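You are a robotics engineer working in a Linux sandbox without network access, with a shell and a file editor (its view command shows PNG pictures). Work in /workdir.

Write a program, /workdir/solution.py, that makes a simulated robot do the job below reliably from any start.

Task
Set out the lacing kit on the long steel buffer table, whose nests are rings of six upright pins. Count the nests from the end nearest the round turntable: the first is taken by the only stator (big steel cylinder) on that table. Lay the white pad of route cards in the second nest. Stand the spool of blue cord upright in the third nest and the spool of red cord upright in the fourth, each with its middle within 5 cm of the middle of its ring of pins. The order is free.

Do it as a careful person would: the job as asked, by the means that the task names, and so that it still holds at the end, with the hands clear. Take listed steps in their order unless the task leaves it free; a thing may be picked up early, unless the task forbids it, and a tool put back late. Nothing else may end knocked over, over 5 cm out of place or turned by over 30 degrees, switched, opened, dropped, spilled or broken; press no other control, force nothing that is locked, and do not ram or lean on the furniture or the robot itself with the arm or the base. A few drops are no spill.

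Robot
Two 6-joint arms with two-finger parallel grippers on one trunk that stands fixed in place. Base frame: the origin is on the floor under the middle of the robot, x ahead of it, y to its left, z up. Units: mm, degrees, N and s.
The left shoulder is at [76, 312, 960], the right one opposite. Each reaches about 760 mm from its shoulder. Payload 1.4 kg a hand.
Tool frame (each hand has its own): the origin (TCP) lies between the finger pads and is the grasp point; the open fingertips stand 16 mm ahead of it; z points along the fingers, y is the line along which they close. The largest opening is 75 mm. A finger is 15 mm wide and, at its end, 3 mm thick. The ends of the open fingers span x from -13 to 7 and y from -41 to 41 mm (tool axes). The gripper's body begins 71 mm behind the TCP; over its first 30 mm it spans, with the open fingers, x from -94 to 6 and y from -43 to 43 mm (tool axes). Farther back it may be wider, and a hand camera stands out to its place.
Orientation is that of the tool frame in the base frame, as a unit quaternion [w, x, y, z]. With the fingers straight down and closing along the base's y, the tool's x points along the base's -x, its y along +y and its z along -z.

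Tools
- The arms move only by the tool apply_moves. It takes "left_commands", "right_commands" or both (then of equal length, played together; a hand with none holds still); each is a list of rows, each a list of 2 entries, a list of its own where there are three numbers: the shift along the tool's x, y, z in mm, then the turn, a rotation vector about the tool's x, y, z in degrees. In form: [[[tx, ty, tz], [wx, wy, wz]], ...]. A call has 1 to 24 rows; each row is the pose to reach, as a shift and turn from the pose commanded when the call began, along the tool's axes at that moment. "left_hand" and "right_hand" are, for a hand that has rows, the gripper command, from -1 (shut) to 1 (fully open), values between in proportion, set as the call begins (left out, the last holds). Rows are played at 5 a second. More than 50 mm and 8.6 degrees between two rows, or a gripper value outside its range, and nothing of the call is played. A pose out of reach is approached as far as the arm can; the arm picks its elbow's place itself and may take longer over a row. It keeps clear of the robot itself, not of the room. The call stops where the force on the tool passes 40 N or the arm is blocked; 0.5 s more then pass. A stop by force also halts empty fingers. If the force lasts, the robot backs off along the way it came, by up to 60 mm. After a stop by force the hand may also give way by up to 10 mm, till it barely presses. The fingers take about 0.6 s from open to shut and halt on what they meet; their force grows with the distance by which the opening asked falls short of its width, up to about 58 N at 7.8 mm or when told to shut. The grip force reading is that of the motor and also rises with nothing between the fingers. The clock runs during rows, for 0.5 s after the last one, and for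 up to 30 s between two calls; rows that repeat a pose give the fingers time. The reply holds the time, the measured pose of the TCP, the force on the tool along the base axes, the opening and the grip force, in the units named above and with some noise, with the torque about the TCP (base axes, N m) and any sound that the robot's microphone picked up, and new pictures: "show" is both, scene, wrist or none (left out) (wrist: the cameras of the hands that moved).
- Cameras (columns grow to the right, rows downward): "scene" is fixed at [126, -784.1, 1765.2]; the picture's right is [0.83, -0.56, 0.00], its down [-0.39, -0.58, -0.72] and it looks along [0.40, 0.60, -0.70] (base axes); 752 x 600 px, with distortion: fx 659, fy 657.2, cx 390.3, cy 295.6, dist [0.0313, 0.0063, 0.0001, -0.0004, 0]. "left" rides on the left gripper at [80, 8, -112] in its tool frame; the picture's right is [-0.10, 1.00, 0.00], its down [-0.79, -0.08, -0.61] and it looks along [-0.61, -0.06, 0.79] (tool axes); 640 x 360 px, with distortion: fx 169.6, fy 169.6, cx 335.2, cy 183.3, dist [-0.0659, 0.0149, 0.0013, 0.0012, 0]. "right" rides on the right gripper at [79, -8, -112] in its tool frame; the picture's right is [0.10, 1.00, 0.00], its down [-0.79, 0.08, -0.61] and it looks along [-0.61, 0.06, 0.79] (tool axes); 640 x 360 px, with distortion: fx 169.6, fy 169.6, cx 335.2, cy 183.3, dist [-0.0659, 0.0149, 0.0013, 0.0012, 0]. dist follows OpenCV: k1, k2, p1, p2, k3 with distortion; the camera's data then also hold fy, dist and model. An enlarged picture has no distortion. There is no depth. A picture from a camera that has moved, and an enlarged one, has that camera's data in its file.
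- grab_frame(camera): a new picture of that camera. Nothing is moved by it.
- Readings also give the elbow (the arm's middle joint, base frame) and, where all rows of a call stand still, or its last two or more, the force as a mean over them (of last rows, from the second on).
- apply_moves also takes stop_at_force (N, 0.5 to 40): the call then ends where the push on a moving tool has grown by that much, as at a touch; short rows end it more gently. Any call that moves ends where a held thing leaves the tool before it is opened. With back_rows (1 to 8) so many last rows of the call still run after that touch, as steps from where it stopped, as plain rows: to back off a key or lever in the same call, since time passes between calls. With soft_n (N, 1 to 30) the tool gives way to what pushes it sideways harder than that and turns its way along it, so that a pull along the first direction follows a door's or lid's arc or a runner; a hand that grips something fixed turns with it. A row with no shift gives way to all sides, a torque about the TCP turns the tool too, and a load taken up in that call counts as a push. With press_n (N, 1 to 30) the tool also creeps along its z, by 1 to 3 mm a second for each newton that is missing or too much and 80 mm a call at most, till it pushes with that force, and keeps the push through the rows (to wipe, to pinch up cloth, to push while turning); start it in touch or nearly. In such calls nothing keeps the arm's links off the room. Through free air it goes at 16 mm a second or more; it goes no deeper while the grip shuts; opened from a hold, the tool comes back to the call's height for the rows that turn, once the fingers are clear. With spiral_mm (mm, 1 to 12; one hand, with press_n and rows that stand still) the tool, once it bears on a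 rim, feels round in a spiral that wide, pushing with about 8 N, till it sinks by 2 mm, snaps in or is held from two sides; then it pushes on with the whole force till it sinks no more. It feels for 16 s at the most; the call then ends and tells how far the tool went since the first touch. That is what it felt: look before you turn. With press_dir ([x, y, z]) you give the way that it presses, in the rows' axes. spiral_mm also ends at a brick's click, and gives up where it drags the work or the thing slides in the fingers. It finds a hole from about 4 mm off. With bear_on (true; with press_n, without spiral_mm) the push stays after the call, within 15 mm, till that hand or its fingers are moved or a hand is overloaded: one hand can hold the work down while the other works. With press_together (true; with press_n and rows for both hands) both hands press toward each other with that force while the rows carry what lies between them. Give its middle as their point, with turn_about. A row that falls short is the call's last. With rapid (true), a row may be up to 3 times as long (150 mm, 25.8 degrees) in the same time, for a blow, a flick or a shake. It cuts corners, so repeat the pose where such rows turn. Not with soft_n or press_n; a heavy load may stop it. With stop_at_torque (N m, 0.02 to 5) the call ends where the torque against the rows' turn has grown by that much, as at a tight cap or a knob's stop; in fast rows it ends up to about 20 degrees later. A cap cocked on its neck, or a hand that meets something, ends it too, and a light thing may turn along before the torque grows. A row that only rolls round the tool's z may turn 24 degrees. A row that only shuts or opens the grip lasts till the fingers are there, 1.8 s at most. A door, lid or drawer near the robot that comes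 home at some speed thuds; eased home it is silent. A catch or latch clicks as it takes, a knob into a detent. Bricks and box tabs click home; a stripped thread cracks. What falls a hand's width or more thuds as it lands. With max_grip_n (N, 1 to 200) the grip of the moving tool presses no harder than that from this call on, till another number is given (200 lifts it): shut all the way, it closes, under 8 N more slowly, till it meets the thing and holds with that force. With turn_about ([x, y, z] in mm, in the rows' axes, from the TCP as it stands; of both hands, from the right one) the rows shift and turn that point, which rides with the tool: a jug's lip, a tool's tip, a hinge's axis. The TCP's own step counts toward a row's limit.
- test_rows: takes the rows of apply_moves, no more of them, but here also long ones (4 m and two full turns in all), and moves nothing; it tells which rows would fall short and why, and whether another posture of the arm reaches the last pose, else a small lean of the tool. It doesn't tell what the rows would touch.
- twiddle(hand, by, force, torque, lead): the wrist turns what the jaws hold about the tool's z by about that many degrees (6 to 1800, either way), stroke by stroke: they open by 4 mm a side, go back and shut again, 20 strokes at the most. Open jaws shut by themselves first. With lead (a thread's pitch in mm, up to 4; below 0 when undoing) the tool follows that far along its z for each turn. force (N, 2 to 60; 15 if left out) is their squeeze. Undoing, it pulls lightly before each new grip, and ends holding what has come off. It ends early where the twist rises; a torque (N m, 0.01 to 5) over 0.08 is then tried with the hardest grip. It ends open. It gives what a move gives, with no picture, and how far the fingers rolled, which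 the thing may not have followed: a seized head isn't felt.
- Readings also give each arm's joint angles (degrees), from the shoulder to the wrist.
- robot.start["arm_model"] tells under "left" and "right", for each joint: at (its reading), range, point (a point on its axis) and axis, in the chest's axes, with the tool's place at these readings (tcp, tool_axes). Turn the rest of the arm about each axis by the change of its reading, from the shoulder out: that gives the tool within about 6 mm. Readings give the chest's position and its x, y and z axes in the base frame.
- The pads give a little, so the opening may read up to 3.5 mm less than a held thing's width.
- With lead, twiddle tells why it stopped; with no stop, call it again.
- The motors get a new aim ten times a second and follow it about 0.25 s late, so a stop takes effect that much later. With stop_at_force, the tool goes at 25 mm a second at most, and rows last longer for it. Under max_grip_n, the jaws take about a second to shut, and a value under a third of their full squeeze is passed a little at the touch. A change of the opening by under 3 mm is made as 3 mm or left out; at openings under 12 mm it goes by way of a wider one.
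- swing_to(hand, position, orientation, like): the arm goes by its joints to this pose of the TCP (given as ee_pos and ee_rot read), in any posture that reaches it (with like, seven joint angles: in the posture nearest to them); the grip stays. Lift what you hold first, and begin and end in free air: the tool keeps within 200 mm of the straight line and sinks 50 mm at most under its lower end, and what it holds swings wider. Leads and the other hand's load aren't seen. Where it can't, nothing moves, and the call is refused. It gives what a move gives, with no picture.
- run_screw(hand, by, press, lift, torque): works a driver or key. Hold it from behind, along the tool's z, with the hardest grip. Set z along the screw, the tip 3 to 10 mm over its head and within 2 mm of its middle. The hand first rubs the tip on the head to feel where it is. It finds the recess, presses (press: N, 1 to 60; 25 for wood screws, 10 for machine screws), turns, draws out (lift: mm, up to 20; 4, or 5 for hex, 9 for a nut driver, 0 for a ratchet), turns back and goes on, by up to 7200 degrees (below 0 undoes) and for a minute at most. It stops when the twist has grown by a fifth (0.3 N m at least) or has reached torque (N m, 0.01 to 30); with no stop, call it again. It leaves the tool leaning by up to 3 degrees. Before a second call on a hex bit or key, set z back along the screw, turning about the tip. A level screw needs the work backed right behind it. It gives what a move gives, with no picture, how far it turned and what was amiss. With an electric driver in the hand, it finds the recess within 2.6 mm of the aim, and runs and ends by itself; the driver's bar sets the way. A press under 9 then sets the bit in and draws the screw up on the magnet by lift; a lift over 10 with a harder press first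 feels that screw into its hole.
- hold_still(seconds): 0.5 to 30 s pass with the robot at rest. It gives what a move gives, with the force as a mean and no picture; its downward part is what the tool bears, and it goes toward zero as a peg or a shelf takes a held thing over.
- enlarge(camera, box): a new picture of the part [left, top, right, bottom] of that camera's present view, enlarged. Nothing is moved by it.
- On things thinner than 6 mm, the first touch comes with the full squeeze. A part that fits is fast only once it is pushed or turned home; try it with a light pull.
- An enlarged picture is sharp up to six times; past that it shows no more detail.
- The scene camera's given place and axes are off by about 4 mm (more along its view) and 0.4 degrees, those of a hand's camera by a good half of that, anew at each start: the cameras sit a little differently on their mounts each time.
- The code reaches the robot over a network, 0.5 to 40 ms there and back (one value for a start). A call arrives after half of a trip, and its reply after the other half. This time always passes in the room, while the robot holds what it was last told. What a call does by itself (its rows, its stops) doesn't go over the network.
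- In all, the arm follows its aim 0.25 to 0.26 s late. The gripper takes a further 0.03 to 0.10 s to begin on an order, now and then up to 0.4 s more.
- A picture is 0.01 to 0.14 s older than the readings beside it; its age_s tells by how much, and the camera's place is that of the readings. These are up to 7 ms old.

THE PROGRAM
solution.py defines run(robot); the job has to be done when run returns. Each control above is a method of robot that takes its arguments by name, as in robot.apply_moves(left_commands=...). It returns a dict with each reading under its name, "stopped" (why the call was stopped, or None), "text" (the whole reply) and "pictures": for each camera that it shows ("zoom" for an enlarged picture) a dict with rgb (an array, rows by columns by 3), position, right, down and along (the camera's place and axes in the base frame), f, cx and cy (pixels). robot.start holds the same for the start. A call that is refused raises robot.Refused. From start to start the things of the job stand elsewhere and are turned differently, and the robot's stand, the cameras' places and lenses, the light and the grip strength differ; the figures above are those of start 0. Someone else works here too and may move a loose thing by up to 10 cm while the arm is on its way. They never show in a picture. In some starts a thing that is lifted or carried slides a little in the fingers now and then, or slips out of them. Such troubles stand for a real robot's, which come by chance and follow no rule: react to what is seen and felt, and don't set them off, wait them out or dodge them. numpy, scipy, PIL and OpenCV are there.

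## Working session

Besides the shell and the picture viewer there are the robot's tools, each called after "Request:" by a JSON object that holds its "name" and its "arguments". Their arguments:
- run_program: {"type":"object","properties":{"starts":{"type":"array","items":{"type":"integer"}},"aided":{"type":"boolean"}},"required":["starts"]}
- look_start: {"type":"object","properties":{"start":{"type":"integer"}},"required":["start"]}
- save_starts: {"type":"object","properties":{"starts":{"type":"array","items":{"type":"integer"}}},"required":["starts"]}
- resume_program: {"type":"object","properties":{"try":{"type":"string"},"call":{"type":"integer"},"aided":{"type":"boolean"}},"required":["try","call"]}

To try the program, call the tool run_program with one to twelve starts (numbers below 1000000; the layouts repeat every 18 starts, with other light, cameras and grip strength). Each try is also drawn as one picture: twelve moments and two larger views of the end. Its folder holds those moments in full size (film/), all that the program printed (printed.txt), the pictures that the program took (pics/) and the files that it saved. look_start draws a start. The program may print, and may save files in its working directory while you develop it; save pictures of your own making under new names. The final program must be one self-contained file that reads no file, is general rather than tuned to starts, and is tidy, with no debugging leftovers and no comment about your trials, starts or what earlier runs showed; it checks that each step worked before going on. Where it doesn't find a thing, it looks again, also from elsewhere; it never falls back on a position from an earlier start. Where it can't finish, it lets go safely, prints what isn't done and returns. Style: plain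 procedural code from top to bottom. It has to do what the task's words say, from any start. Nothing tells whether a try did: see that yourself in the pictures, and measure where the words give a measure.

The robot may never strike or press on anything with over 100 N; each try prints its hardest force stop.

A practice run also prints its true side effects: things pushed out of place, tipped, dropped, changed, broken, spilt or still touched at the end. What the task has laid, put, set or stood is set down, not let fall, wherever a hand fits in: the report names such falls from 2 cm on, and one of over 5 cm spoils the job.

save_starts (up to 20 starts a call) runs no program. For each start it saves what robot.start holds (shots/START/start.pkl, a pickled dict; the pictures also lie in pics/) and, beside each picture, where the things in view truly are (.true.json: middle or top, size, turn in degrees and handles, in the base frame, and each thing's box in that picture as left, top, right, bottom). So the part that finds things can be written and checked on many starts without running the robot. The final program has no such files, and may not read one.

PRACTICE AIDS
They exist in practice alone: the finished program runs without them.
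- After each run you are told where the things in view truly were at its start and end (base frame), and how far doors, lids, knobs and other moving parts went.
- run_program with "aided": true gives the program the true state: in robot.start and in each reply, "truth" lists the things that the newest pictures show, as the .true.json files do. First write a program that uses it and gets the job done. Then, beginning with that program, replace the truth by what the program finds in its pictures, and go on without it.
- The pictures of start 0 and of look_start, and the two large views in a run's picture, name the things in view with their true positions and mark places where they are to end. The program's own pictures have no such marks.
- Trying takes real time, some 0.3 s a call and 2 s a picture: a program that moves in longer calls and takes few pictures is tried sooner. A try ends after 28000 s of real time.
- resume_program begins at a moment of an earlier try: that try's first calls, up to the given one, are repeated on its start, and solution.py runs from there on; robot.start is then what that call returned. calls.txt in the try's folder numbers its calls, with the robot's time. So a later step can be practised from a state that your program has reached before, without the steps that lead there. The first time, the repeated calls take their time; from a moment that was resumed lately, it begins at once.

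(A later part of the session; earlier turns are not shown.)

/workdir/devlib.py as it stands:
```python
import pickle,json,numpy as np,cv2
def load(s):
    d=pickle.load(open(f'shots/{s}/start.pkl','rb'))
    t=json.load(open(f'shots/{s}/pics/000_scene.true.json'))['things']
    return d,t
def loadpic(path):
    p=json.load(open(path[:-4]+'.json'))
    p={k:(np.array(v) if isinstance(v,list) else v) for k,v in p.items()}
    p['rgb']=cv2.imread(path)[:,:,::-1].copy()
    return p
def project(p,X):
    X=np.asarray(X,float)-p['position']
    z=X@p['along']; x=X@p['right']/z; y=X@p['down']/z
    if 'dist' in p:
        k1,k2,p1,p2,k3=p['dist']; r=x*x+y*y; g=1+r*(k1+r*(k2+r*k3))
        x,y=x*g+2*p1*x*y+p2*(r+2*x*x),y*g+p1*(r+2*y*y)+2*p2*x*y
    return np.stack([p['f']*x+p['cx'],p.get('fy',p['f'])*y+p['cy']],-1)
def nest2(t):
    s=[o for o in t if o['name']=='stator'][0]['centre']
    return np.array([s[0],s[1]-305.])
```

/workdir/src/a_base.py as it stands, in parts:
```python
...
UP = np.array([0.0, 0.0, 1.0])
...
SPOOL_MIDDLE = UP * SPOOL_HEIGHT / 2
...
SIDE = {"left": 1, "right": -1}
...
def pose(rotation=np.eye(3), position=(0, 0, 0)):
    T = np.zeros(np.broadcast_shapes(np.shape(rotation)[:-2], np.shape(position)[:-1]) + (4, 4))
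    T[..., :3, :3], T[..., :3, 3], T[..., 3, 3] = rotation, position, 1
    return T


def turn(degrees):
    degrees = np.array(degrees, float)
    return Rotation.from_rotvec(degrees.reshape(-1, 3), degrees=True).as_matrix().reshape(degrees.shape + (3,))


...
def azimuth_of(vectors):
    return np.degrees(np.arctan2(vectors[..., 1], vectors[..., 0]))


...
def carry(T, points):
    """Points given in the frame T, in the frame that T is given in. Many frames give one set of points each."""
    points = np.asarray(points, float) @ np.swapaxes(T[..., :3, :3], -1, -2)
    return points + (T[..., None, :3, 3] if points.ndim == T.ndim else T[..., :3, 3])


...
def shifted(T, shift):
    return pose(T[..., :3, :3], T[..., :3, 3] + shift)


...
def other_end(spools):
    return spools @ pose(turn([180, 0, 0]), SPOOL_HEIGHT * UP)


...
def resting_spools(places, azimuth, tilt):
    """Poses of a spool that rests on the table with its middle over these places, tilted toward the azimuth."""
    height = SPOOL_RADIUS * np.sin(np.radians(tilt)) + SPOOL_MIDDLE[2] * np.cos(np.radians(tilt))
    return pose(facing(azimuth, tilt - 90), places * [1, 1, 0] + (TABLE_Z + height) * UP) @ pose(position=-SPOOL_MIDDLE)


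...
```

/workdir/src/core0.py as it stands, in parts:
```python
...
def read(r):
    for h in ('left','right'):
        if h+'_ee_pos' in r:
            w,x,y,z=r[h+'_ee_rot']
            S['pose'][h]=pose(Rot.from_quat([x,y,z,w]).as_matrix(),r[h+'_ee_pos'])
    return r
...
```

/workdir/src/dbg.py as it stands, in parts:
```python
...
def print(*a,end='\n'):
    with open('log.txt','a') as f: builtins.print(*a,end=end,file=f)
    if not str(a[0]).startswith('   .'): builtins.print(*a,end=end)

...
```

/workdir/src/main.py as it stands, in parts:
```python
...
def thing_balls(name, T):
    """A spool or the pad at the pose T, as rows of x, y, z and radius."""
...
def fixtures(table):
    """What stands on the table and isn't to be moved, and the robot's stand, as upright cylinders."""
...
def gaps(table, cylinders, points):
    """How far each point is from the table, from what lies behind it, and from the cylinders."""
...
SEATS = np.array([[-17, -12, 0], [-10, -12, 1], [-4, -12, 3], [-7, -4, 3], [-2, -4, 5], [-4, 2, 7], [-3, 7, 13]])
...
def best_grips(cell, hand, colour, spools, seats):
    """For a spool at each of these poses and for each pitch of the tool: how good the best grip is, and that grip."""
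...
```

Request:
{"name": "run_program", "arguments": {"starts": [66,67,68,69,70,71,72,73,74,75,76,77]}}

```text
start 66: the program ran to its end; ended at 239 s after 130 calls; force stops 0; side effects: none; picture: runs/038_start66/film.png
truly, at the start (base frame, mm): lacing cord spool middle [527.0, -126.0, 1039.0], turned -2.0 degrees; buffer table fourth nest top [532.0, -500.0, 1000.0], turned 90.0 degrees; lacing cord spool middle [547.0, 134.0, 1039.0], turned -3.0 degrees; buffer table third nest top [532.0, -195.0, 1000.0], turned 90.0 degrees; pad of route cards middle [530.0, 350.0, 1210.0], turned 90.0 degrees; buffer table second nest top [532.0, 110.0, 1000.0], turned 90.0 degrees; stator middle [532.0, 415.0, 1152.0], turned 78.0 degrees; lacing cord spool middle [532.0, -707.0, 1039.0], turned 90.0 degrees
truly, at the end (base frame, mm): lacing cord spool middle [536.0, -504.0, 1039.0], turned -16.0 degrees; buffer table fourth nest top [532.0, -500.0, 1000.0], turned 90.0 degrees; lacing cord spool middle [538.0, -194.0, 1039.0], turned -42.0 degrees; buffer table third nest top [532.0, -195.0, 1000.0], turned 90.0 degrees; pad of route cards middle [538.0, 108.0, 1005.0], turned 42.0 degrees; buffer table second nest top [532.0, 110.0, 1000.0], turned 90.0 degrees; stator middle [532.0, 415.0, 1152.0], turned 78.0 degrees; lacing cord spool middle [532.0, -707.0, 1039.0], turned 90.0 degrees
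The right hand takes the red spool from [ 523. -127.] to [ 527. -501.]
The right arm stopped: stopped in row 8 (right hand): the held thing left the tool; the commanded pose is now the measured one
The red spool has slipped out of the right hand
The right hand takes the red spool from [ 524. -129.] to [ 527. -501.]
The left hand takes the blue spool from [544. 133.] to [469. 129.]
The right hand takes the blue spool from [474. 125.] to [ 528. -196.]
The left hand takes the pad from [ 527.  348. 1210.]
The red spool is in nest 4
The blue spool is in nest 3
The pad is in nest 2

start 67: the program ran to its end; ended at 222 s after 122 calls; force stops 0; side effects: none; picture: runs/038_start67/film.png
truly, at the start (base frame, mm): lacing cord spool middle [701.0, -153.0, 1039.0], turned -65.0 degrees; buffer table fourth nest top [632.0, -500.0, 1000.0], turned 90.0 degrees; lacing cord spool middle [640.0, 84.0, 1039.0], turned -68.0 degrees; buffer table third nest top [632.0, -195.0, 1000.0], turned 90.0 degrees; pad of route cards middle [630.0, 350.0, 1210.0], turned 90.0 degrees; buffer table second nest top [632.0, 110.0, 1000.0], turned 90.0 degrees; stator middle [632.0, 415.0, 1152.0], turned 78.0 degrees
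truly, at the end (base frame, mm): lacing cord spool middle [618.0, -501.0, 1039.0], turned -59.0 degrees; buffer table fourth nest top [632.0, -500.0, 1000.0], turned 90.0 degrees; lacing cord spool middle [641.0, -195.0, 1039.0], turned -38.0 degrees; buffer table third nest top [632.0, -195.0, 1000.0], turned 90.0 degrees; pad of route cards middle [629.0, 114.0, 1005.0], turned 27.0 degrees; buffer table second nest top [632.0, 110.0, 1000.0], turned 90.0 degrees; stator middle [632.0, 415.0, 1152.0], turned 78.0 degrees
The right hand takes the red spool from [ 710. -153.] to [ 621. -501.]
The left hand takes the blue spool from [649.  83.] to [600.  75.]
The right hand takes the blue spool from [600.  73.] to [ 642. -196.]
The left hand takes the pad from [ 634.  351. 1209.]
The pad isn't where it was
The left hand takes the pad from [ 636.  351. 1209.]
The red spool is in nest 4
The blue spool is in nest 3
The pad is in nest 2

start 68: the program ran to its end; ended at 236 s after 122 calls; force stops 0; side effects: none; picture: runs/038_start68/film.png
truly, at the start (base frame, mm): lacing cord spool middle [526.0, -194.0, 1039.0], turned -4.0 degrees; buffer table fourth nest top [532.0, -500.0, 1000.0], turned 90.0 degrees; lacing cord spool middle [630.0, 89.0, 1039.0], turned -169.0 degrees; buffer table third nest top [532.0, -195.0, 1000.0], turned 90.0 degrees; pad of route cards middle [530.0, 350.0, 1210.0], turned 90.0 degrees; buffer table second nest top [532.0, 110.0, 1000.0], turned 90.0 degrees; stator middle [532.0, 415.0, 1152.0], turned 78.0 degrees
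truly, at the end (base frame, mm): lacing cord spool middle [533.0, -503.0, 1039.0], turned -16.0 degrees; buffer table fourth nest top [532.0, -500.0, 1000.0], turned 90.0 degrees; lacing cord spool middle [536.0, -195.0, 1039.0], turned 145.0 degrees; buffer table third nest top [532.0, -195.0, 1000.0], turned 90.0 degrees; pad of route cards middle [539.0, 98.0, 1005.0], turned 43.0 degrees; buffer table second nest top [532.0, 110.0, 1000.0], turned 90.0 degrees; stator middle [532.0, 415.0, 1152.0], turned 78.0 degrees; lacing cord spool middle [532.0, -748.0, 1039.0], turned 90.0 degrees
The right hand takes the red spool from [ 532. -199.] to [ 536. -506.]
The red spool isn't where it was
The right hand takes the red spool from [ 540. -123.] to [ 536. -506.]
The left hand takes the blue spool from [636.  83.] to [499. 107.]
The right hand takes the blue spool from [503. 105.] to [ 538. -201.]
The left hand takes the pad from [ 539.  345. 1209.]
The red spool is in nest 4
The blue spool is in nest 3
The pad is in nest 2

start 69: the program ran to its end; ended at 257 s after 127 calls; force stops 0; side effects: none; picture: runs/038_start69/film.png
truly, at the start (base frame, mm): lacing cord spool middle [499.0, -251.0, 1039.0], turned -169.0 degrees; buffer table fourth nest top [482.0, -550.0, 1000.0], turned 90.0 degrees; lacing cord spool middle [443.0, 75.0, 1039.0], turned -44.0 degrees; buffer table third nest top [482.0, -245.0, 1000.0], turned 90.0 degrees; pad of route cards middle [480.0, 300.0, 1210.0], turned 90.0 degrees; buffer table second nest top [482.0, 60.0, 1000.0], turned 90.0 degrees; stator middle [482.0, 365.0, 1152.0], turned 78.0 degrees; lacing cord spool middle [482.0, -815.0, 1039.0], turned 90.0 degrees; short-lead varnished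 stator middle [8.0, 817.0, 948.0], turned -84.0 degrees
truly, at the end (base frame, mm): lacing cord spool middle [485.0, -553.0, 1039.0], turned -168.0 degrees; buffer table fourth nest top [482.0, -550.0, 1000.0], turned 90.0 degrees; lacing cord spool middle [491.0, -245.0, 1039.0], turned -88.0 degrees; buffer table third nest top [482.0, -245.0, 1000.0], turned 90.0 degrees; pad of route cards middle [490.0, 53.0, 1005.0], turned 40.0 degrees; buffer table second nest top [482.0, 60.0, 1000.0], turned 90.0 degrees; stator middle [482.0, 365.0, 1152.0], turned 78.0 degrees; lacing cord spool middle [482.0, -815.0, 1039.0], turned 90.0 degrees
The right hand takes the red spool from [ 495. -250.] to [ 476. -549.]
The right hand takes the blue spool from [441.  77.] to [ 478. -244.]
The right arm stopped: stopped in row 8 (right hand): the held thing left the tool; the commanded pose is now the measured one
The blue spool has slipped out of the right hand
The left hand takes the blue spool from [427.  77.] to [460.  47.]
The right hand takes the blue spool from [467.  43.] to [ 478. -244.]
The left hand takes the pad from [ 479.  301. 1210.]
The red spool is in nest 4
The blue spool is in nest 3
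The pad is in nest 2

start 70: the program ran to its end; ended at 127 s after 60 calls; force stops 0; side effects: spool tipped; spool was dropped, not set down; lacing cord spool was let fall 9 cm into its place; picture: runs/038_start70/film.png
truly, at the start (base frame, mm): lacing cord spool middle [473.0, -68.0, 1039.0], turned 104.0 degrees; buffer table fourth nest top [532.0, -400.0, 1000.0], turned 90.0 degrees; lacing cord spool middle [590.0, 223.0, 1039.0], turned 110.0 degrees; buffer table third nest top [532.0, -95.0, 1000.0], turned 90.0 degrees; pad of route cards middle [530.0, 450.0, 1210.0], turned 90.0 degrees; buffer table second nest top [532.0, 210.0, 1000.0], turned 90.0 degrees; stator middle [532.0, 515.0, 1152.0], turned 78.0 degrees
truly, at the end (base frame, mm): lacing cord spool middle [538.0, -402.0, 1039.0], turned 54.0 degrees; lacing cord spool middle [578.0, 151.0, 1035.0], turned 173.0 degrees; buffer table third nest top [532.0, -95.0, 1000.0], turned 90.0 degrees; pad of route cards middle [530.0, 450.0, 1210.0], turned 90.0 degrees; buffer table second nest top [532.0, 210.0, 1000.0], turned 90.0 degrees; stator middle [532.0, 515.0, 1152.0], turned 78.0 degrees; lacing cord spool middle [532.0, -748.0, 1039.0], turned 90.0 degrees
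The right hand takes the red spool from [467. -62.] to [ 527. -394.]
The left hand takes the blue spool from [584. 230.] to [527. -89.]
The left arm stopped: stopped in row 8 (left hand): the held thing left the tool; the commanded pose is now the measured one
The blue spool has slipped out of the left hand
There is no way to move the blue spool
There is no way to move the blue spool
The pad's nest isn't free
The pad's nest isn't free
The pad's nest isn't free
The red spool is in nest 4
Not done: the blue spool isn't in nest 3
Not done: the pad isn't in nest 2

start 71: the program ran to its end; ended at 165 s after 85 calls; force stops 0; side effects: none; picture: runs/038_start71/film.png
truly, at the start (base frame, mm): lacing cord spool middle [564.0, -130.0, 1039.0], turned -143.0 degrees; buffer table fourth nest top [532.0, -500.0, 1000.0], turned 90.0 degrees; lacing cord spool middle [559.0, 55.0, 1039.0], turned 105.0 degrees; pad of route cards middle [530.0, 350.0, 1210.0], turned 90.0 degrees; buffer table second nest top [532.0, 110.0, 1000.0], turned 90.0 degrees; stator middle [532.0, 415.0, 1152.0], turned 78.0 degrees; short-lead varnished stator middle [58.0, 867.0, 948.0], turned -84.0 degrees
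truly, at the end (base frame, mm): lacing cord spool middle [538.0, -501.0, 1039.0], turned 153.0 degrees; buffer table fourth nest top [532.0, -500.0, 1000.0], turned 90.0 degrees; lacing cord spool middle [536.0, -194.0, 1039.0], turned 51.0 degrees; buffer table third nest top [532.0, -195.0, 1000.0], turned 90.0 degrees; pad of route cards middle [532.0, 117.0, 1005.0], turned 25.0 degrees; buffer table second nest top [532.0, 110.0, 1000.0], turned 90.0 degrees; stator middle [532.0, 415.0, 1152.0], turned 78.0 degrees; lacing cord spool middle [471.0, -805.0, 1039.0], turned 90.0 degrees
The right hand takes the red spool from [ 569. -121.] to [ 536. -492.]
The right hand takes the blue spool from [566.  66.] to [ 537. -187.]
The left hand takes the pad from [ 538.  360. 1209.]
The red spool is in nest 4
The blue spool is in nest 3
The pad is in nest 2

start 72: the program ran to its end; ended at 236 s after 125 calls; force stops 0; side effects: none; picture: runs/038_start72/film.png
truly, at the start (base frame, mm): lacing cord spool middle [545.0, -128.0, 1039.0], turned -82.0 degrees; buffer table fourth nest top [532.0, -500.0, 1000.0], turned 90.0 degrees; lacing cord spool middle [626.0, 90.0, 1039.0], turned 172.0 degrees; pad of route cards middle [530.0, 350.0, 1210.0], turned 90.0 degrees; buffer table second nest top [532.0, 110.0, 1000.0], turned 90.0 degrees; stator middle [532.0, 415.0, 1152.0], turned 78.0 degrees
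truly, at the end (base frame, mm): lacing cord spool middle [537.0, -501.0, 1039.0], turned -106.0 degrees; buffer table fourth nest top [532.0, -500.0, 1000.0], turned 90.0 degrees; lacing cord spool middle [538.0, -192.0, 1039.0], turned 156.0 degrees; buffer table third nest top [532.0, -195.0, 1000.0], turned 90.0 degrees; pad of route cards middle [537.0, 101.0, 1005.0], turned 36.0 degrees; buffer table second nest top [532.0, 110.0, 1000.0], turned 90.0 degrees; stator middle [532.0, 415.0, 1152.0], turned 78.0 degrees
The right hand takes the red spool from [ 549. -131.] to [ 535. -503.]
The left hand takes the blue spool from [631.  88.] to [477. 129.]
The right hand takes the blue spool from [481. 127.] to [ 536. -198.]
The left hand takes the pad from [ 537.  348. 1210.]
The red spool is in nest 4
The blue spool is in nest 3
The pad is in nest 2

start 73: the program ran to its end; ended at 242 s after 132 calls; force stops 0; side effects: none; picture: runs/038_start73/film.png
truly, at the start (base frame, mm): lacing cord spool middle [510.0, -248.0, 1039.0], turned -72.0 degrees; buffer table fourth nest top [532.0, -500.0, 1000.0], turned 90.0 degrees; lacing cord spool middle [604.0, 123.0, 1039.0], turned -48.0 degrees; pad of route cards middle [530.0, 350.0, 1210.0], turned 90.0 degrees; buffer table second nest top [532.0, 110.0, 1000.0], turned 90.0 degrees; stator middle [532.0, 415.0, 1152.0], turned 78.0 degrees
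truly, at the end (base frame, mm): lacing cord spool middle [539.0, -502.0, 1039.0], turned -153.0 degrees; buffer table fourth nest top [532.0, -500.0, 1000.0], turned 90.0 degrees; lacing cord spool middle [536.0, -195.0, 1039.0], turned -145.0 degrees; buffer table third nest top [532.0, -195.0, 1000.0], turned 90.0 degrees; pad of route cards middle [535.0, 102.0, 1005.0], turned 42.0 degrees; buffer table second nest top [532.0, 110.0, 1000.0], turned 90.0 degrees; stator middle [532.0, 415.0, 1152.0], turned 78.0 degrees
The right hand takes the red spool from [ 507. -249.] to [ 529. -501.]
The left hand takes the blue spool from [602. 122.] to [510.  89.]
The blue spool isn't where it was
The left hand takes the blue spool from [550. 156.] to [510.  89.]
The right hand takes the blue spool from [515.  83.] to [ 529. -196.]
The left hand takes the pad from [ 525.  349. 1209.]
The red spool is in nest 4
The blue spool is in nest 3
The pad is in nest 2

start 74: the program ran to its end; ended at 223 s after 109 calls; force stops 0; side effects: none; picture: runs/038_start74/film.png
truly, at the start (base frame, mm): lacing cord spool middle [534.0, -169.0, 1039.0], turned 105.0 degrees; buffer table fourth nest top [532.0, -500.0, 1000.0], turned 90.0 degrees; lacing cord spool middle [568.0, 101.0, 1039.0], turned -127.0 degrees; buffer table third nest top [532.0, -195.0, 1000.0], turned 90.0 degrees; pad of route cards middle [530.0, 350.0, 1210.0], turned 90.0 degrees; buffer table second nest top [532.0, 110.0, 1000.0], turned 90.0 degrees; stator middle [532.0, 415.0, 1152.0], turned 78.0 degrees; lacing cord spool middle [532.0, -709.0, 1039.0], turned 90.0 degrees
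truly, at the end (base frame, mm): lacing cord spool middle [536.0, -501.0, 1039.0], turned 94.0 degrees; buffer table fourth nest top [532.0, -500.0, 1000.0], turned 90.0 degrees; lacing cord spool middle [536.0, -195.0, 1039.0], turned 161.0 degrees; buffer table third nest top [532.0, -195.0, 1000.0], turned 90.0 degrees; pad of route cards middle [539.0, 101.0, 1005.0], turned 39.0 degrees; buffer table second nest top [532.0, 110.0, 1000.0], turned 90.0 degrees; stator middle [532.0, 415.0, 1152.0], turned 78.0 degrees; lacing cord spool middle [532.0, -709.0, 1039.0], turned 90.0 degrees
The right hand takes the red spool from [ 532. -178.] to [ 527. -509.]
The left hand takes the blue spool from [568.  92.] to [512.  86.]
The right hand takes the blue spool from [520.  81.] to [ 529. -204.]
The left hand takes the pad from [ 531.  339. 1210.]
The red spool is in nest 4
The blue spool is in nest 3
The pad is in nest 2

start 75: the program ran to its end; ended at 158 s after 77 calls; force stops 0; side effects: none; picture: runs/038_start75/film.png
truly, at the start (base frame, mm): lacing cord spool middle [544.0, -220.0, 1039.0], turned 93.0 degrees; buffer table fourth nest top [532.0, -500.0, 1000.0], turned 90.0 degrees; lacing cord spool middle [562.0, 81.0, 1039.0], turned 5.0 degrees; pad of route cards middle [530.0, 350.0, 1210.0], turned 90.0 degrees; buffer table second nest top [532.0, 110.0, 1000.0], turned 90.0 degrees; stator middle [532.0, 415.0, 1152.0], turned 78.0 degrees
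truly, at the end (base frame, mm): lacing cord spool middle [537.0, -504.0, 1039.0], turned 66.0 degrees; buffer table fourth nest top [532.0, -500.0, 1000.0], turned 90.0 degrees; lacing cord spool middle [537.0, -194.0, 1039.0], turned -19.0 degrees; buffer table third nest top [532.0, -195.0, 1000.0], turned 90.0 degrees; pad of route cards middle [538.0, 103.0, 1005.0], turned 43.0 degrees; buffer table second nest top [532.0, 110.0, 1000.0], turned 90.0 degrees; stator middle [532.0, 415.0, 1152.0], turned 78.0 degrees; lacing cord spool middle [532.0, -759.0, 1039.0], turned 90.0 degrees
The right hand takes the red spool from [ 535. -219.] to [ 525. -499.]
The right hand takes the blue spool from [551.  82.] to [ 523. -194.]
The left hand takes the pad from [ 516.  350. 1210.]
The red spool is in nest 4
The blue spool is in nest 3
The pad is in nest 2

start 76: the program ran to its end; ended at 220 s after 121 calls; force stops 0; side effects: none; picture: runs/038_start76/film.png
truly, at the start (base frame, mm): lacing cord spool middle [598.0, -143.0, 1039.0], turned -17.0 degrees; buffer table fourth nest top [532.0, -500.0, 1000.0], turned 90.0 degrees; lacing cord spool middle [538.0, 117.0, 1039.0], turned -174.0 degrees; buffer table third nest top [532.0, -195.0, 1000.0], turned 90.0 degrees; pad of route cards middle [530.0, 350.0, 1210.0], turned 90.0 degrees; buffer table second nest top [532.0, 110.0, 1000.0], turned 90.0 degrees; stator middle [532.0, 415.0, 1152.0], turned 78.0 degrees; lacing cord spool middle [532.0, -714.0, 1039.0], turned 90.0 degrees
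truly, at the end (base frame, mm): lacing cord spool middle [537.0, -503.0, 1039.0], turned -37.0 degrees; buffer table fourth nest top [532.0, -500.0, 1000.0], turned 90.0 degrees; lacing cord spool middle [540.0, -196.0, 1039.0], turned 108.0 degrees; buffer table third nest top [532.0, -195.0, 1000.0], turned 90.0 degrees; pad of route cards middle [541.0, 102.0, 1005.0], turned 43.0 degrees; buffer table second nest top [532.0, 110.0, 1000.0], turned 90.0 degrees; stator middle [532.0, 415.0, 1152.0], turned 78.0 degrees; lacing cord spool middle [532.0, -714.0, 1039.0], turned 90.0 degrees
The right hand takes the red spool from [ 594. -146.] to [ 526. -503.]
The left hand takes the blue spool from [535. 114.] to [509.  87.]
The right hand takes the blue spool from [518.  82.] to [ 528. -198.]
The left hand takes the pad from [ 529.  348. 1210.]
The red spool is in nest 4
The blue spool is in nest 3
The pad is in nest 2

start 77: the program ran to its end; ended at 162 s after 84 calls; force stops 0; side effects: none; picture: runs/038_start77/film.png
truly, at the start (base frame, mm): lacing cord spool middle [482.0, -224.0, 1039.0], turned -110.0 degrees; buffer table fourth nest top [532.0, -500.0, 1000.0], turned 90.0 degrees; lacing cord spool middle [480.0, 93.0, 1039.0], turned -116.0 degrees; pad of route cards middle [530.0, 350.0, 1210.0], turned 90.0 degrees; buffer table second nest top [532.0, 110.0, 1000.0], turned 90.0 degrees; stator middle [532.0, 415.0, 1152.0], turned 78.0 degrees; lacing cord spool middle [532.0, -714.0, 1039.0], turned 90.0 degrees
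truly, at the end (base frame, mm): lacing cord spool middle [538.0, -502.0, 1039.0], turned -172.0 degrees; buffer table fourth nest top [532.0, -500.0, 1000.0], turned 90.0 degrees; lacing cord spool middle [537.0, -196.0, 1039.0], turned -174.0 degrees; buffer table third nest top [532.0, -195.0, 1000.0], turned 90.0 degrees; pad of route cards middle [543.0, 92.0, 1005.0], turned 46.0 degrees; buffer table second nest top [532.0, 110.0, 1000.0], turned 90.0 degrees; stator middle [532.0, 415.0, 1152.0], turned 78.0 degrees; lacing cord spool middle [532.0, -714.0, 1039.0], turned 90.0 degrees; short-lead varnished stator middle [58.0, 867.0, 948.0], turned -84.0 degrees
The right hand takes the red spool from [ 479. -229.] to [ 528. -506.]
The right hand takes the blue spool from [477.  87.] to [ 529. -201.]
The left hand takes the pad from [ 526.  345. 1209.]
The red spool is in nest 4
The blue spool is in nest 3
The pad is in nest 2
```

```bash
cd /workdir && grep -v "  . text" runs/038_start70/log.txt | cut -c1-190 | tail -48; grep "  . text" runs/038_start70/log.txt | cut -c1-900; ls runs/038_start70
```

```text
   . follow left True go [-1.2 -0.6 -0.7  0.   0.3 -0. ] miss [ 1.1  0.   0.8 -0.1 -0.2 -0.1] slack 70
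   . follow left True go [ 36.5  -9.2 -19.5   0.2   0.2   0.3] miss [-2.5  0.9  0.4 -0.2  0.6 -0.1] slack 72
   . take_hold True w 68.3 f 17.3 at [ 591.5  228.3 1062.7] inhand [56.   0.1 26.7]
   . follow left True go [ 0.   0.  82.3 -2.2 -9.8 -0.1] miss [  0.3   0.7 -22.9   0.5   3.7   0.4] slack 72
   . follow left True go [-0.3 -0.7 22.9 -0.5 -3.7 -0.4] miss [ -1.   -0.2 -14.2   0.4   2.5   0.1] slack 72
   . follow left True go [ 1.   0.2 14.2 -0.4 -2.5 -0.1] miss [-0.2 -1.3 -9.2  0.2  1.5 -0. ] slack 72
   . stand_spool at call 51
   . plan_route ends 21 28 least 24
The left arm stopped: stopped in row 8 (left hand): the held thing left the tool; the commanded pose is now the measured one
   . follow left False go [ -62.2 -317.4    9.2   -0.5   -1.5  -19.9] miss [  7.7 191.5  44.1  -7.7   2.5   7.2] slack 50
The blue spool has slipped out of the left hand
   . plan_route ends 61 118 least 62
   . follow left True go [-223.   291.1  -58.6    9.    13.4   45.3] miss [-0.2 -1.4  3.3 -0.1 -0.1  0.4] slack 43
   . find red [ 534.5 -395.9  999.5] tilt 0 yaw 0 rel [ 7.  -2.  -0.5]
   . find blue [ 562.   119.6 1035.3] tilt 90 yaw 77 rel [ 35.4 -96.6  35.3]
   . find pad [ 524.   458.  1209.5] tilt 1 yaw 91 rel [ -2.  -63.1 209.5]
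   . move_spool at call 55
   . plan_spool None
   . plan_spool None
There is no way to move the blue spool
   . find red [ 534.3 -395.8  999. ] tilt 0 yaw -0 rel [ 6.8 -1.9 -1. ]
   . find blue [ 578.   196.  1033.9] tilt 90 yaw -97 rel [ 51.6 -20.2  33.9]
   . find pad [ 524.1  457.4 1209.8] tilt 0 yaw 91 rel [ -1.8 -63.7 209.8]
   . move_spool at call 56
   . plan_spool None
   . plan_spool None
There is no way to move the blue spool
   . find red [ 534.4 -395.8  999.5] tilt 0 yaw -0 rel [ 7.  -2.  -0.5]
   . find blue [ 568.   119.7 1032.8] tilt 90 yaw 83 rel [ 41.4 -96.5  32.8]
   . find pad [ 524.   457.5 1209.7] tilt 0 yaw 91 rel [ -2.  -63.6 209.7]
   . move_pad at call 57
The pad's nest isn't free
   . find red [ 534.3 -395.8  999. ] tilt 0 yaw -0 rel [ 6.9 -1.9 -1. ]
   . find blue [ 567.9  119.6 1032.6] tilt 90 yaw 83 rel [ 41.4 -96.5  32.6]
   . find pad [ 524.   457.7 1209.6] tilt 1 yaw 91 rel [ -2.  -63.4 209.6]
   . move_pad at call 58
The pad's nest isn't free
   . find red [ 534.3 -395.8  999. ] tilt 0 yaw -0 rel [ 6.9 -1.9 -1. ]
   . find blue [ 567.9  119.7 1032.6] tilt 90 yaw 83 rel [ 41.4 -96.5  32.6]
   . find pad [ 524.1  457.4 1209.8] tilt 1 yaw 91 rel [ -1.9 -63.7 209.8]
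   . move_pad at call 59
The pad's nest isn't free
   . find red [ 534.4 -395.8  999.4] tilt 0 yaw 0 rel [ 6.9 -2.  -0.6]
   . find blue [ 567.9  119.8 1032.4] tilt 90 yaw 83 rel [ 41.3 -96.3  32.4]
   . find pad [ 524.1  457.4 1209.8] tilt 1 yaw 91 rel [ -1.8 -63.7 209.8]
The red spool is in nest 4
Not done: the blue spool isn't in nest 3
Not done: the pad isn't in nest 2
   . text time_s: 97.0 | left_ee_pos: [541.6, 93.4, 1184.3] | left_ee_rot: [0.557, 0.144, 0.792, -0.203] | left_contact_force: [1.7, -1.7, 2.2] | left_wrist_torque: [-0.01, -0.03, 0.08] | left_gripper_width: 62.2 | left_grip_force: 0.1 | left_joint angles: [19.4, 11.1, 0.0, 74.5, 21.9, 79.6, 6.5] | left_elbow: [127.0, 276.1, 1219.0] | right_ee_pos: [277.2, -482.2, 1126.9] | right_ee_rot: [0.456, 0.292, 0.82, -0.185] | right_contact_force: [0.1, 0.6, -0.4] | right_wrist_torque: [-0.03, -0.01, -0.02] | right_gripper_width: 75.1 | right_grip_force: 0.0 | right_joint angles: [-38.0, -33.8, 0.0, 111.9, 43.0, 93.2, -0.6] | right_elbow: [-39.9, -222.2, 1179.0] | left joints allow a turn about the tool's z of [-41.4  34.6  49.7  25.2   6.1  -3.6]
calls.txt
film
film.png
log.txt
pics
printed.txt
solution.py
state001_move_spool.pkl
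state016_stand_spool.pkl
state029_move_spool.pkl
state051_stand_spool.pkl
state055_move_spool.pkl
state056_move_spool.pkl
state057_move_pad.pkl
state058_move_pad.pkl
state059_move_pad.pkl
view001.pkl
view002.pkl
view003.pkl
view004.pkl
view005.pkl
view006.pkl
view007.pkl
view008.pkl
view009.pkl
view010.pkl
view011.pkl
```

View /workdir/runs/038_start70/film.png

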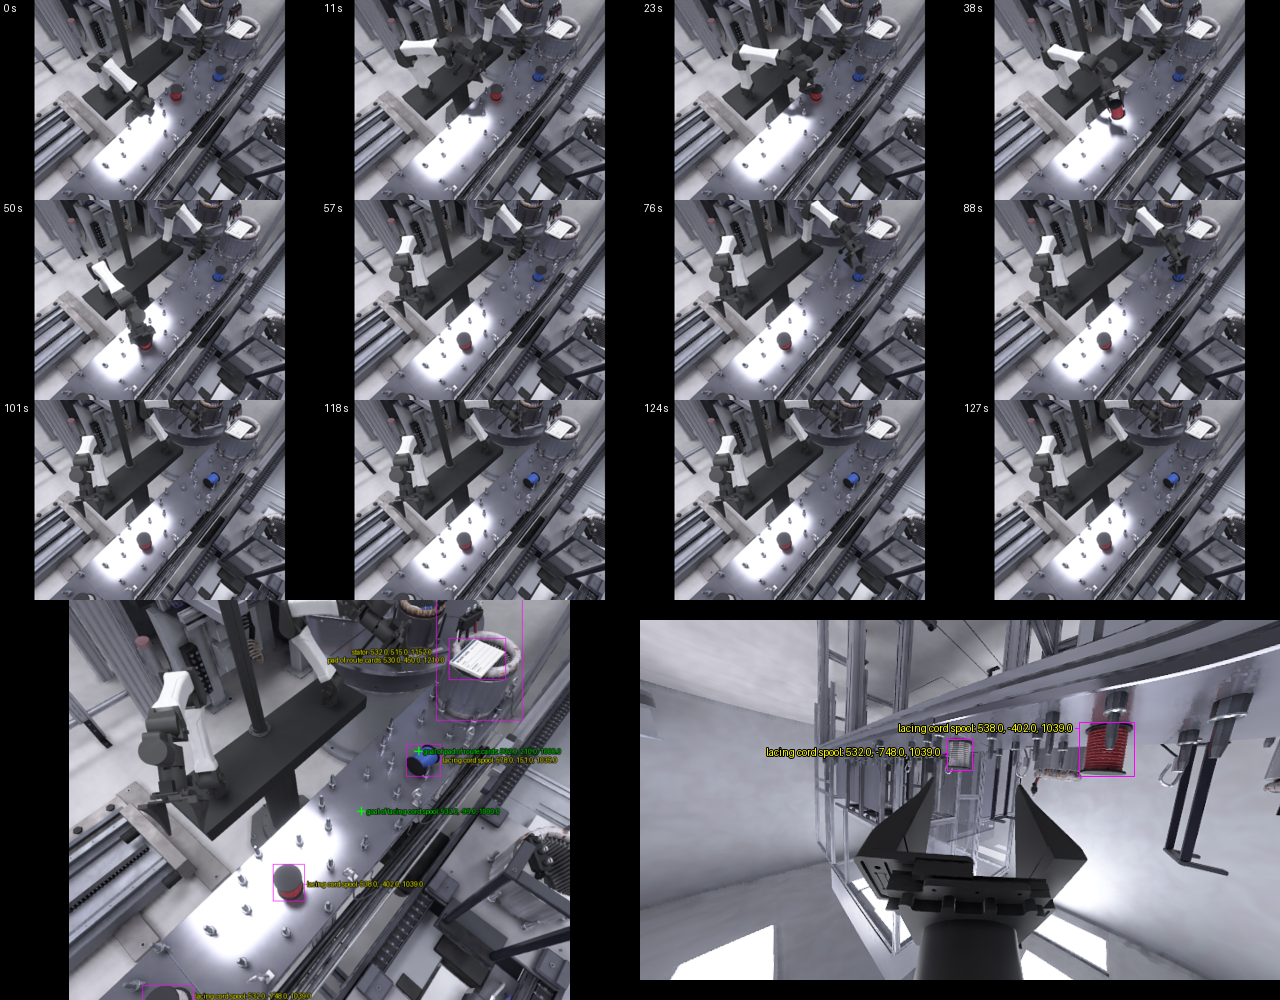

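```bash
cd /workdir && cat t23.py; cat > t44.py <<'EOF'
exec(open('off.py').read())
def getcell(run,f='state055_move_spool.pkl'):
    return SimpleNamespace(**pickle.load(open(f'runs/{run}/{f}','rb'))[0])
def lying_cases(cell,n,seed=0):
    rng=np.random.default_rng(seed);out=[]
    while len(out)<n:
        p=carry(cell.table,[np.clip(rng.normal(0,50),-95,95),rng.uniform(-960,-250),0])
        S=resting_spools(p[None],rng.uniform(0,360),90)[0]
        b=thing_balls('blue',S)
        if (gaps(shifted(cell.table,-100*UP),fixtures(cell.table),b[:,:3])-b[:,3]).min()>-2: out.append(S)
    return out
if __name__=='__main__' and sys.argv[0]=='t44.py':
    cell=getcell('038_start70');cell.things['red']=None
    cell.table=pose(position=[float(sys.argv[1]),415,1000]);cell.things['pad']=cell.table@pose(turn(90*UP),[-2,-65,209.75])
    for a in cell.arms.values(): a.twist=np.eye(3);a.offset=np.zeros(3)
    R=[]
    for S in lying_cases(cell,150):
        cell.things['blue']=S
        m=[max(best_grips(cell,h,'blue',X[None],SEATS)[0].max() for h in SIDE) for X in (S,other_end(S))]
        c=carry(S,SPOOL_MIDDLE);R.append([c[0],c[1],azimuth_of(S[:3,2]),*m])
    R=np.array(R);print('right end',np.isfinite(R[:,3]).mean(),'either',np.isfinite(R[:,3:]).any(1).mean())
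    for lo in range(0,180,30):
        k=(np.abs(R[:,2])>=lo)&(np.abs(R[:,2])<lo+30);print(lo,k.sum(),np.isfinite(R[k,3]).mean().round(2),np.isfinite(R[k,3:]).any(1).mean().round(2))
EOF
export OMP_NUM_THREADS=1; time python t44.py 532
```

```text
exec(open('off.py').read())
import t11
rng=np.random.default_rng(int(sys.argv[2]))
cell=t11.fake(int(sys.argv[1]));n=0;res=[]
feet=carry(cell.table,pins(range(1,6)))
while n<int(sys.argv[3]):
    p=carry(cell.table,[rng.uniform(-100,100),rng.uniform(-950,-250),0]);az=rng.uniform(0,180)
    S=resting_spools(p[None],az,90)[0]
    L=local(S,feet+35*UP);d=np.hypot(np.maximum(np.abs(L[:,1])-35,0),np.maximum(np.abs(L[:,2]-39)-39,0)).min()-6
    if d<0:continue
    n+=1
    col='red' if p[1]<-200 else 'blue'
    cell.things['red']=pose(position=carry(cell.table,nest(4)));cell.things['blue']=pose(position=carry(cell.table,nest(2)))
    cell.things[col]=S
    if size(cell.things['red' if col=='blue' else 'blue'][:2,3]-p[:2])<90: n-=1;continue
    t0=time.time();pl=plan_spool(cell,col)
    G=None if pl is None else pl.grip
    print(col,local(cell.table,p)[:2],f'az {az:.0f} gap {d:.0f}',t11._plan(pl),f'{time.time()-t0:.1f}s',flush=True)
    res.append(-99 if pl is None else pl.merit)
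res=np.array(res);print('none',(res==-99).mean(),'<0',(res<0).mean(),'<8',(res<8).mean())
right end 0.7933333333333333 either 0.94
0 27 0.67 0.96
30 34 0.68 0.91
60 23 0.7 0.87
90 21 0.95 0.95
120 23 0.96 1.0
150 22 0.91 0.95
real	0m43.354s
user	0m41.793s
sys	0m0.933s
```

```bash
cd /workdir && grep -B7 -A12 "The pad isn't where" runs/038_start67/log.txt | cut -c1-170; for r in runs/038*; do grep -h "find pad" $r/log.txt | awk '{print $0}' | sed 's/.*rel//' | tr '\n' ' ' | tr -s ' ' | cut -c1-220; echo; done
```

```text
   . find pad [ 633.7  351.  1209.1] tilt 2 yaw 90 rel [ -4.3 -63.5 209.1]
   . move_pad at call 93
The left hand takes the pad from [ 634.  351. 1209.]
   . plan_route ends 119 63 least 62
   . follow left True go [ 209.9 -126.2  168.4  -73.5  -50.5   25. ] miss [-1.9  1.5 -9.3  0.1  1.3  0.1] slack 24
   . view021   . hand_view left True tool [ 527.8  262.7 1282.2] off [ 13.1  -2.4 -18.3] tw [-2.4 -1.1  4.3] w 44.0
   . find pad [ 648.6  351.1 1209.3] tilt 0 yaw 90 rel [ 10.5 -63.5 209.3]
The pad isn't where it was
   . plan_route ends 62 115 least 63
   . follow left True go [-294.3  244.2 -152.2   56.6   67.4   -3.9] miss [-0.6 -1.8 -0.  -0.4 -0.4  0.2] slack 38
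   . find red [ 631.  -501.2  998.8] tilt 0 yaw -0 rel [-13.9  -0.5  -1.2]
   . find blue [ 650.6 -193.7 1000. ] tilt 0 yaw -0 rel [8.2 1.8 0. ]
   . find pad [ 635.7  351.  1209.2] tilt 1 yaw 90 rel [ -2.4 -63.5 209.2]
   . move_pad at call 99
The left hand takes the pad from [ 636.  351. 1209.]
   . plan_route ends 114 60 least 58
   . follow left True go [ 309.2 -256.2  166.1  -50.8  -73.     8.5] miss [-0.4  3.1 -0.   0.1  0.4 -0.2] slack 26
   . view022   . hand_view left True tool [ 542.2  249.4 1298. ] off [ 13.7  -4.8 -17.5] tw [-1.7 -1.4  5.1] w 44.0
   . find pad [ 635.5  351.  1209.7] tilt 0 yaw 91 rel [ -2.6 -63.4 209.7]
   . follow left True go [ 25.7  14.6 -87.5  -1.1   0.2  -0.2] miss [ 0.8 -3.7 -4.3  0.2  0.4  0.1] slack 24
 [ -2.7 -66.2 209.7] [ -2.8 -66.4 209.7] [ -2.6 -65.9 209.5] [ -2.8 -66.6 209.9] [ -2.7 -66.4 209.8] [ 4.7 -0.3 4.7] [ 3.9 -2.1 4.8] 

 [ -2.4 -63.5 209.5] [ -3.3 -63.5 209.3] [ -4.3 -63.5 209.1] [ 10.5 -63.5 209.3] [ -2.4 -63.5 209.2] [ -2.6 -63.4 209.7] [-4.3 5.3 4.5] [-3.6 6.5 4.8] 

 [ -1.4 -64.4 209.8] [ -1.5 -64.3 209.7] [ -1.6 -64.4 209.4] [ -1.7 -64.4 209.2] [ 8.3 -7.6 4.9] None [ 9.9 -14. 4.7] 

 [ -2.3 -65.2 209.5] [ -2.1 -65.2 209.5] [ -2.2 -65.2 209.6] [ -2.5 -65.6 209.9] [ -2.4 -65.5 210. ] [ 7. -5.6 4.8] [ 6.3 -7.8 5. ] 

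 [ -1.8 -63.9 209.9] [ -1.7 -63.7 209.7] [ -2. -63.1 209.5] [ -1.8 -63.7 209.8] [ -2. -63.6 209.7] [ -2. -63.4 209.6] [ -1.9 -63.7 209.8] [ -1.8 -63.7 209.8] 

 [ -0.5 -63.2 209.5] [ -0.2 -63.1 209.7] [ -0.9 -63.5 209.2] [ -1.1 -63.6 209. ] [-3. 8. 4.8] [1.9 9.2 4.8] 

 [ -0.8 -64.2 209.9] [ -0.8 -64.2 209.8] [ -0.9 -64.2 209.6] [ -0.7 -64.1 209.8] [ 7.9 -5. 4.8] None [ 8.1 -11.3 4.9] 

 [ -4.8 -65.7 209.2] [ -5.4 -65.2 209.1] [ -5.1 -64.4 208.8] [ -2.3 -65.8 209.4] [ 5. -3.2 5.1] [ 1.3 -9.4 4.9] 

 [ -2.7 -67.2 209.8] [ -3.1 -67.3 209.8] [ -2.7 -67.1 209.7] [ -3.1 -67.1 209.7] [ 8.3 -11.5 4.4] None [ 9.6 -11.8 4.5] 

 [ -4. -65.6 209.7] [ -4. -65.7 209.8] [ -4. -65.3 209.6] [ -3.9 -65.3 209.7] [ 5.5 -5.9 4.4] [ 3.8 -7.6 4.7] 

 [ -2.2 -64.5 209.6] [ -2.1 -64.5 209.8] [ -2.2 -64.4 209.7] [ -2.1 -64.7 210. ] [15.2 -8.1 4.2] [ 7.7 -6.6 4.8] 

 [ -4.8 -66.4 209.8] [ -0.9 -67.7 209.9] [ -4.4 -64.9 209.3] [ -4.5 -65.3 209.4] [ 9.9 -16.5 5. ] [ 9.3 -19.7 4.7] 
```

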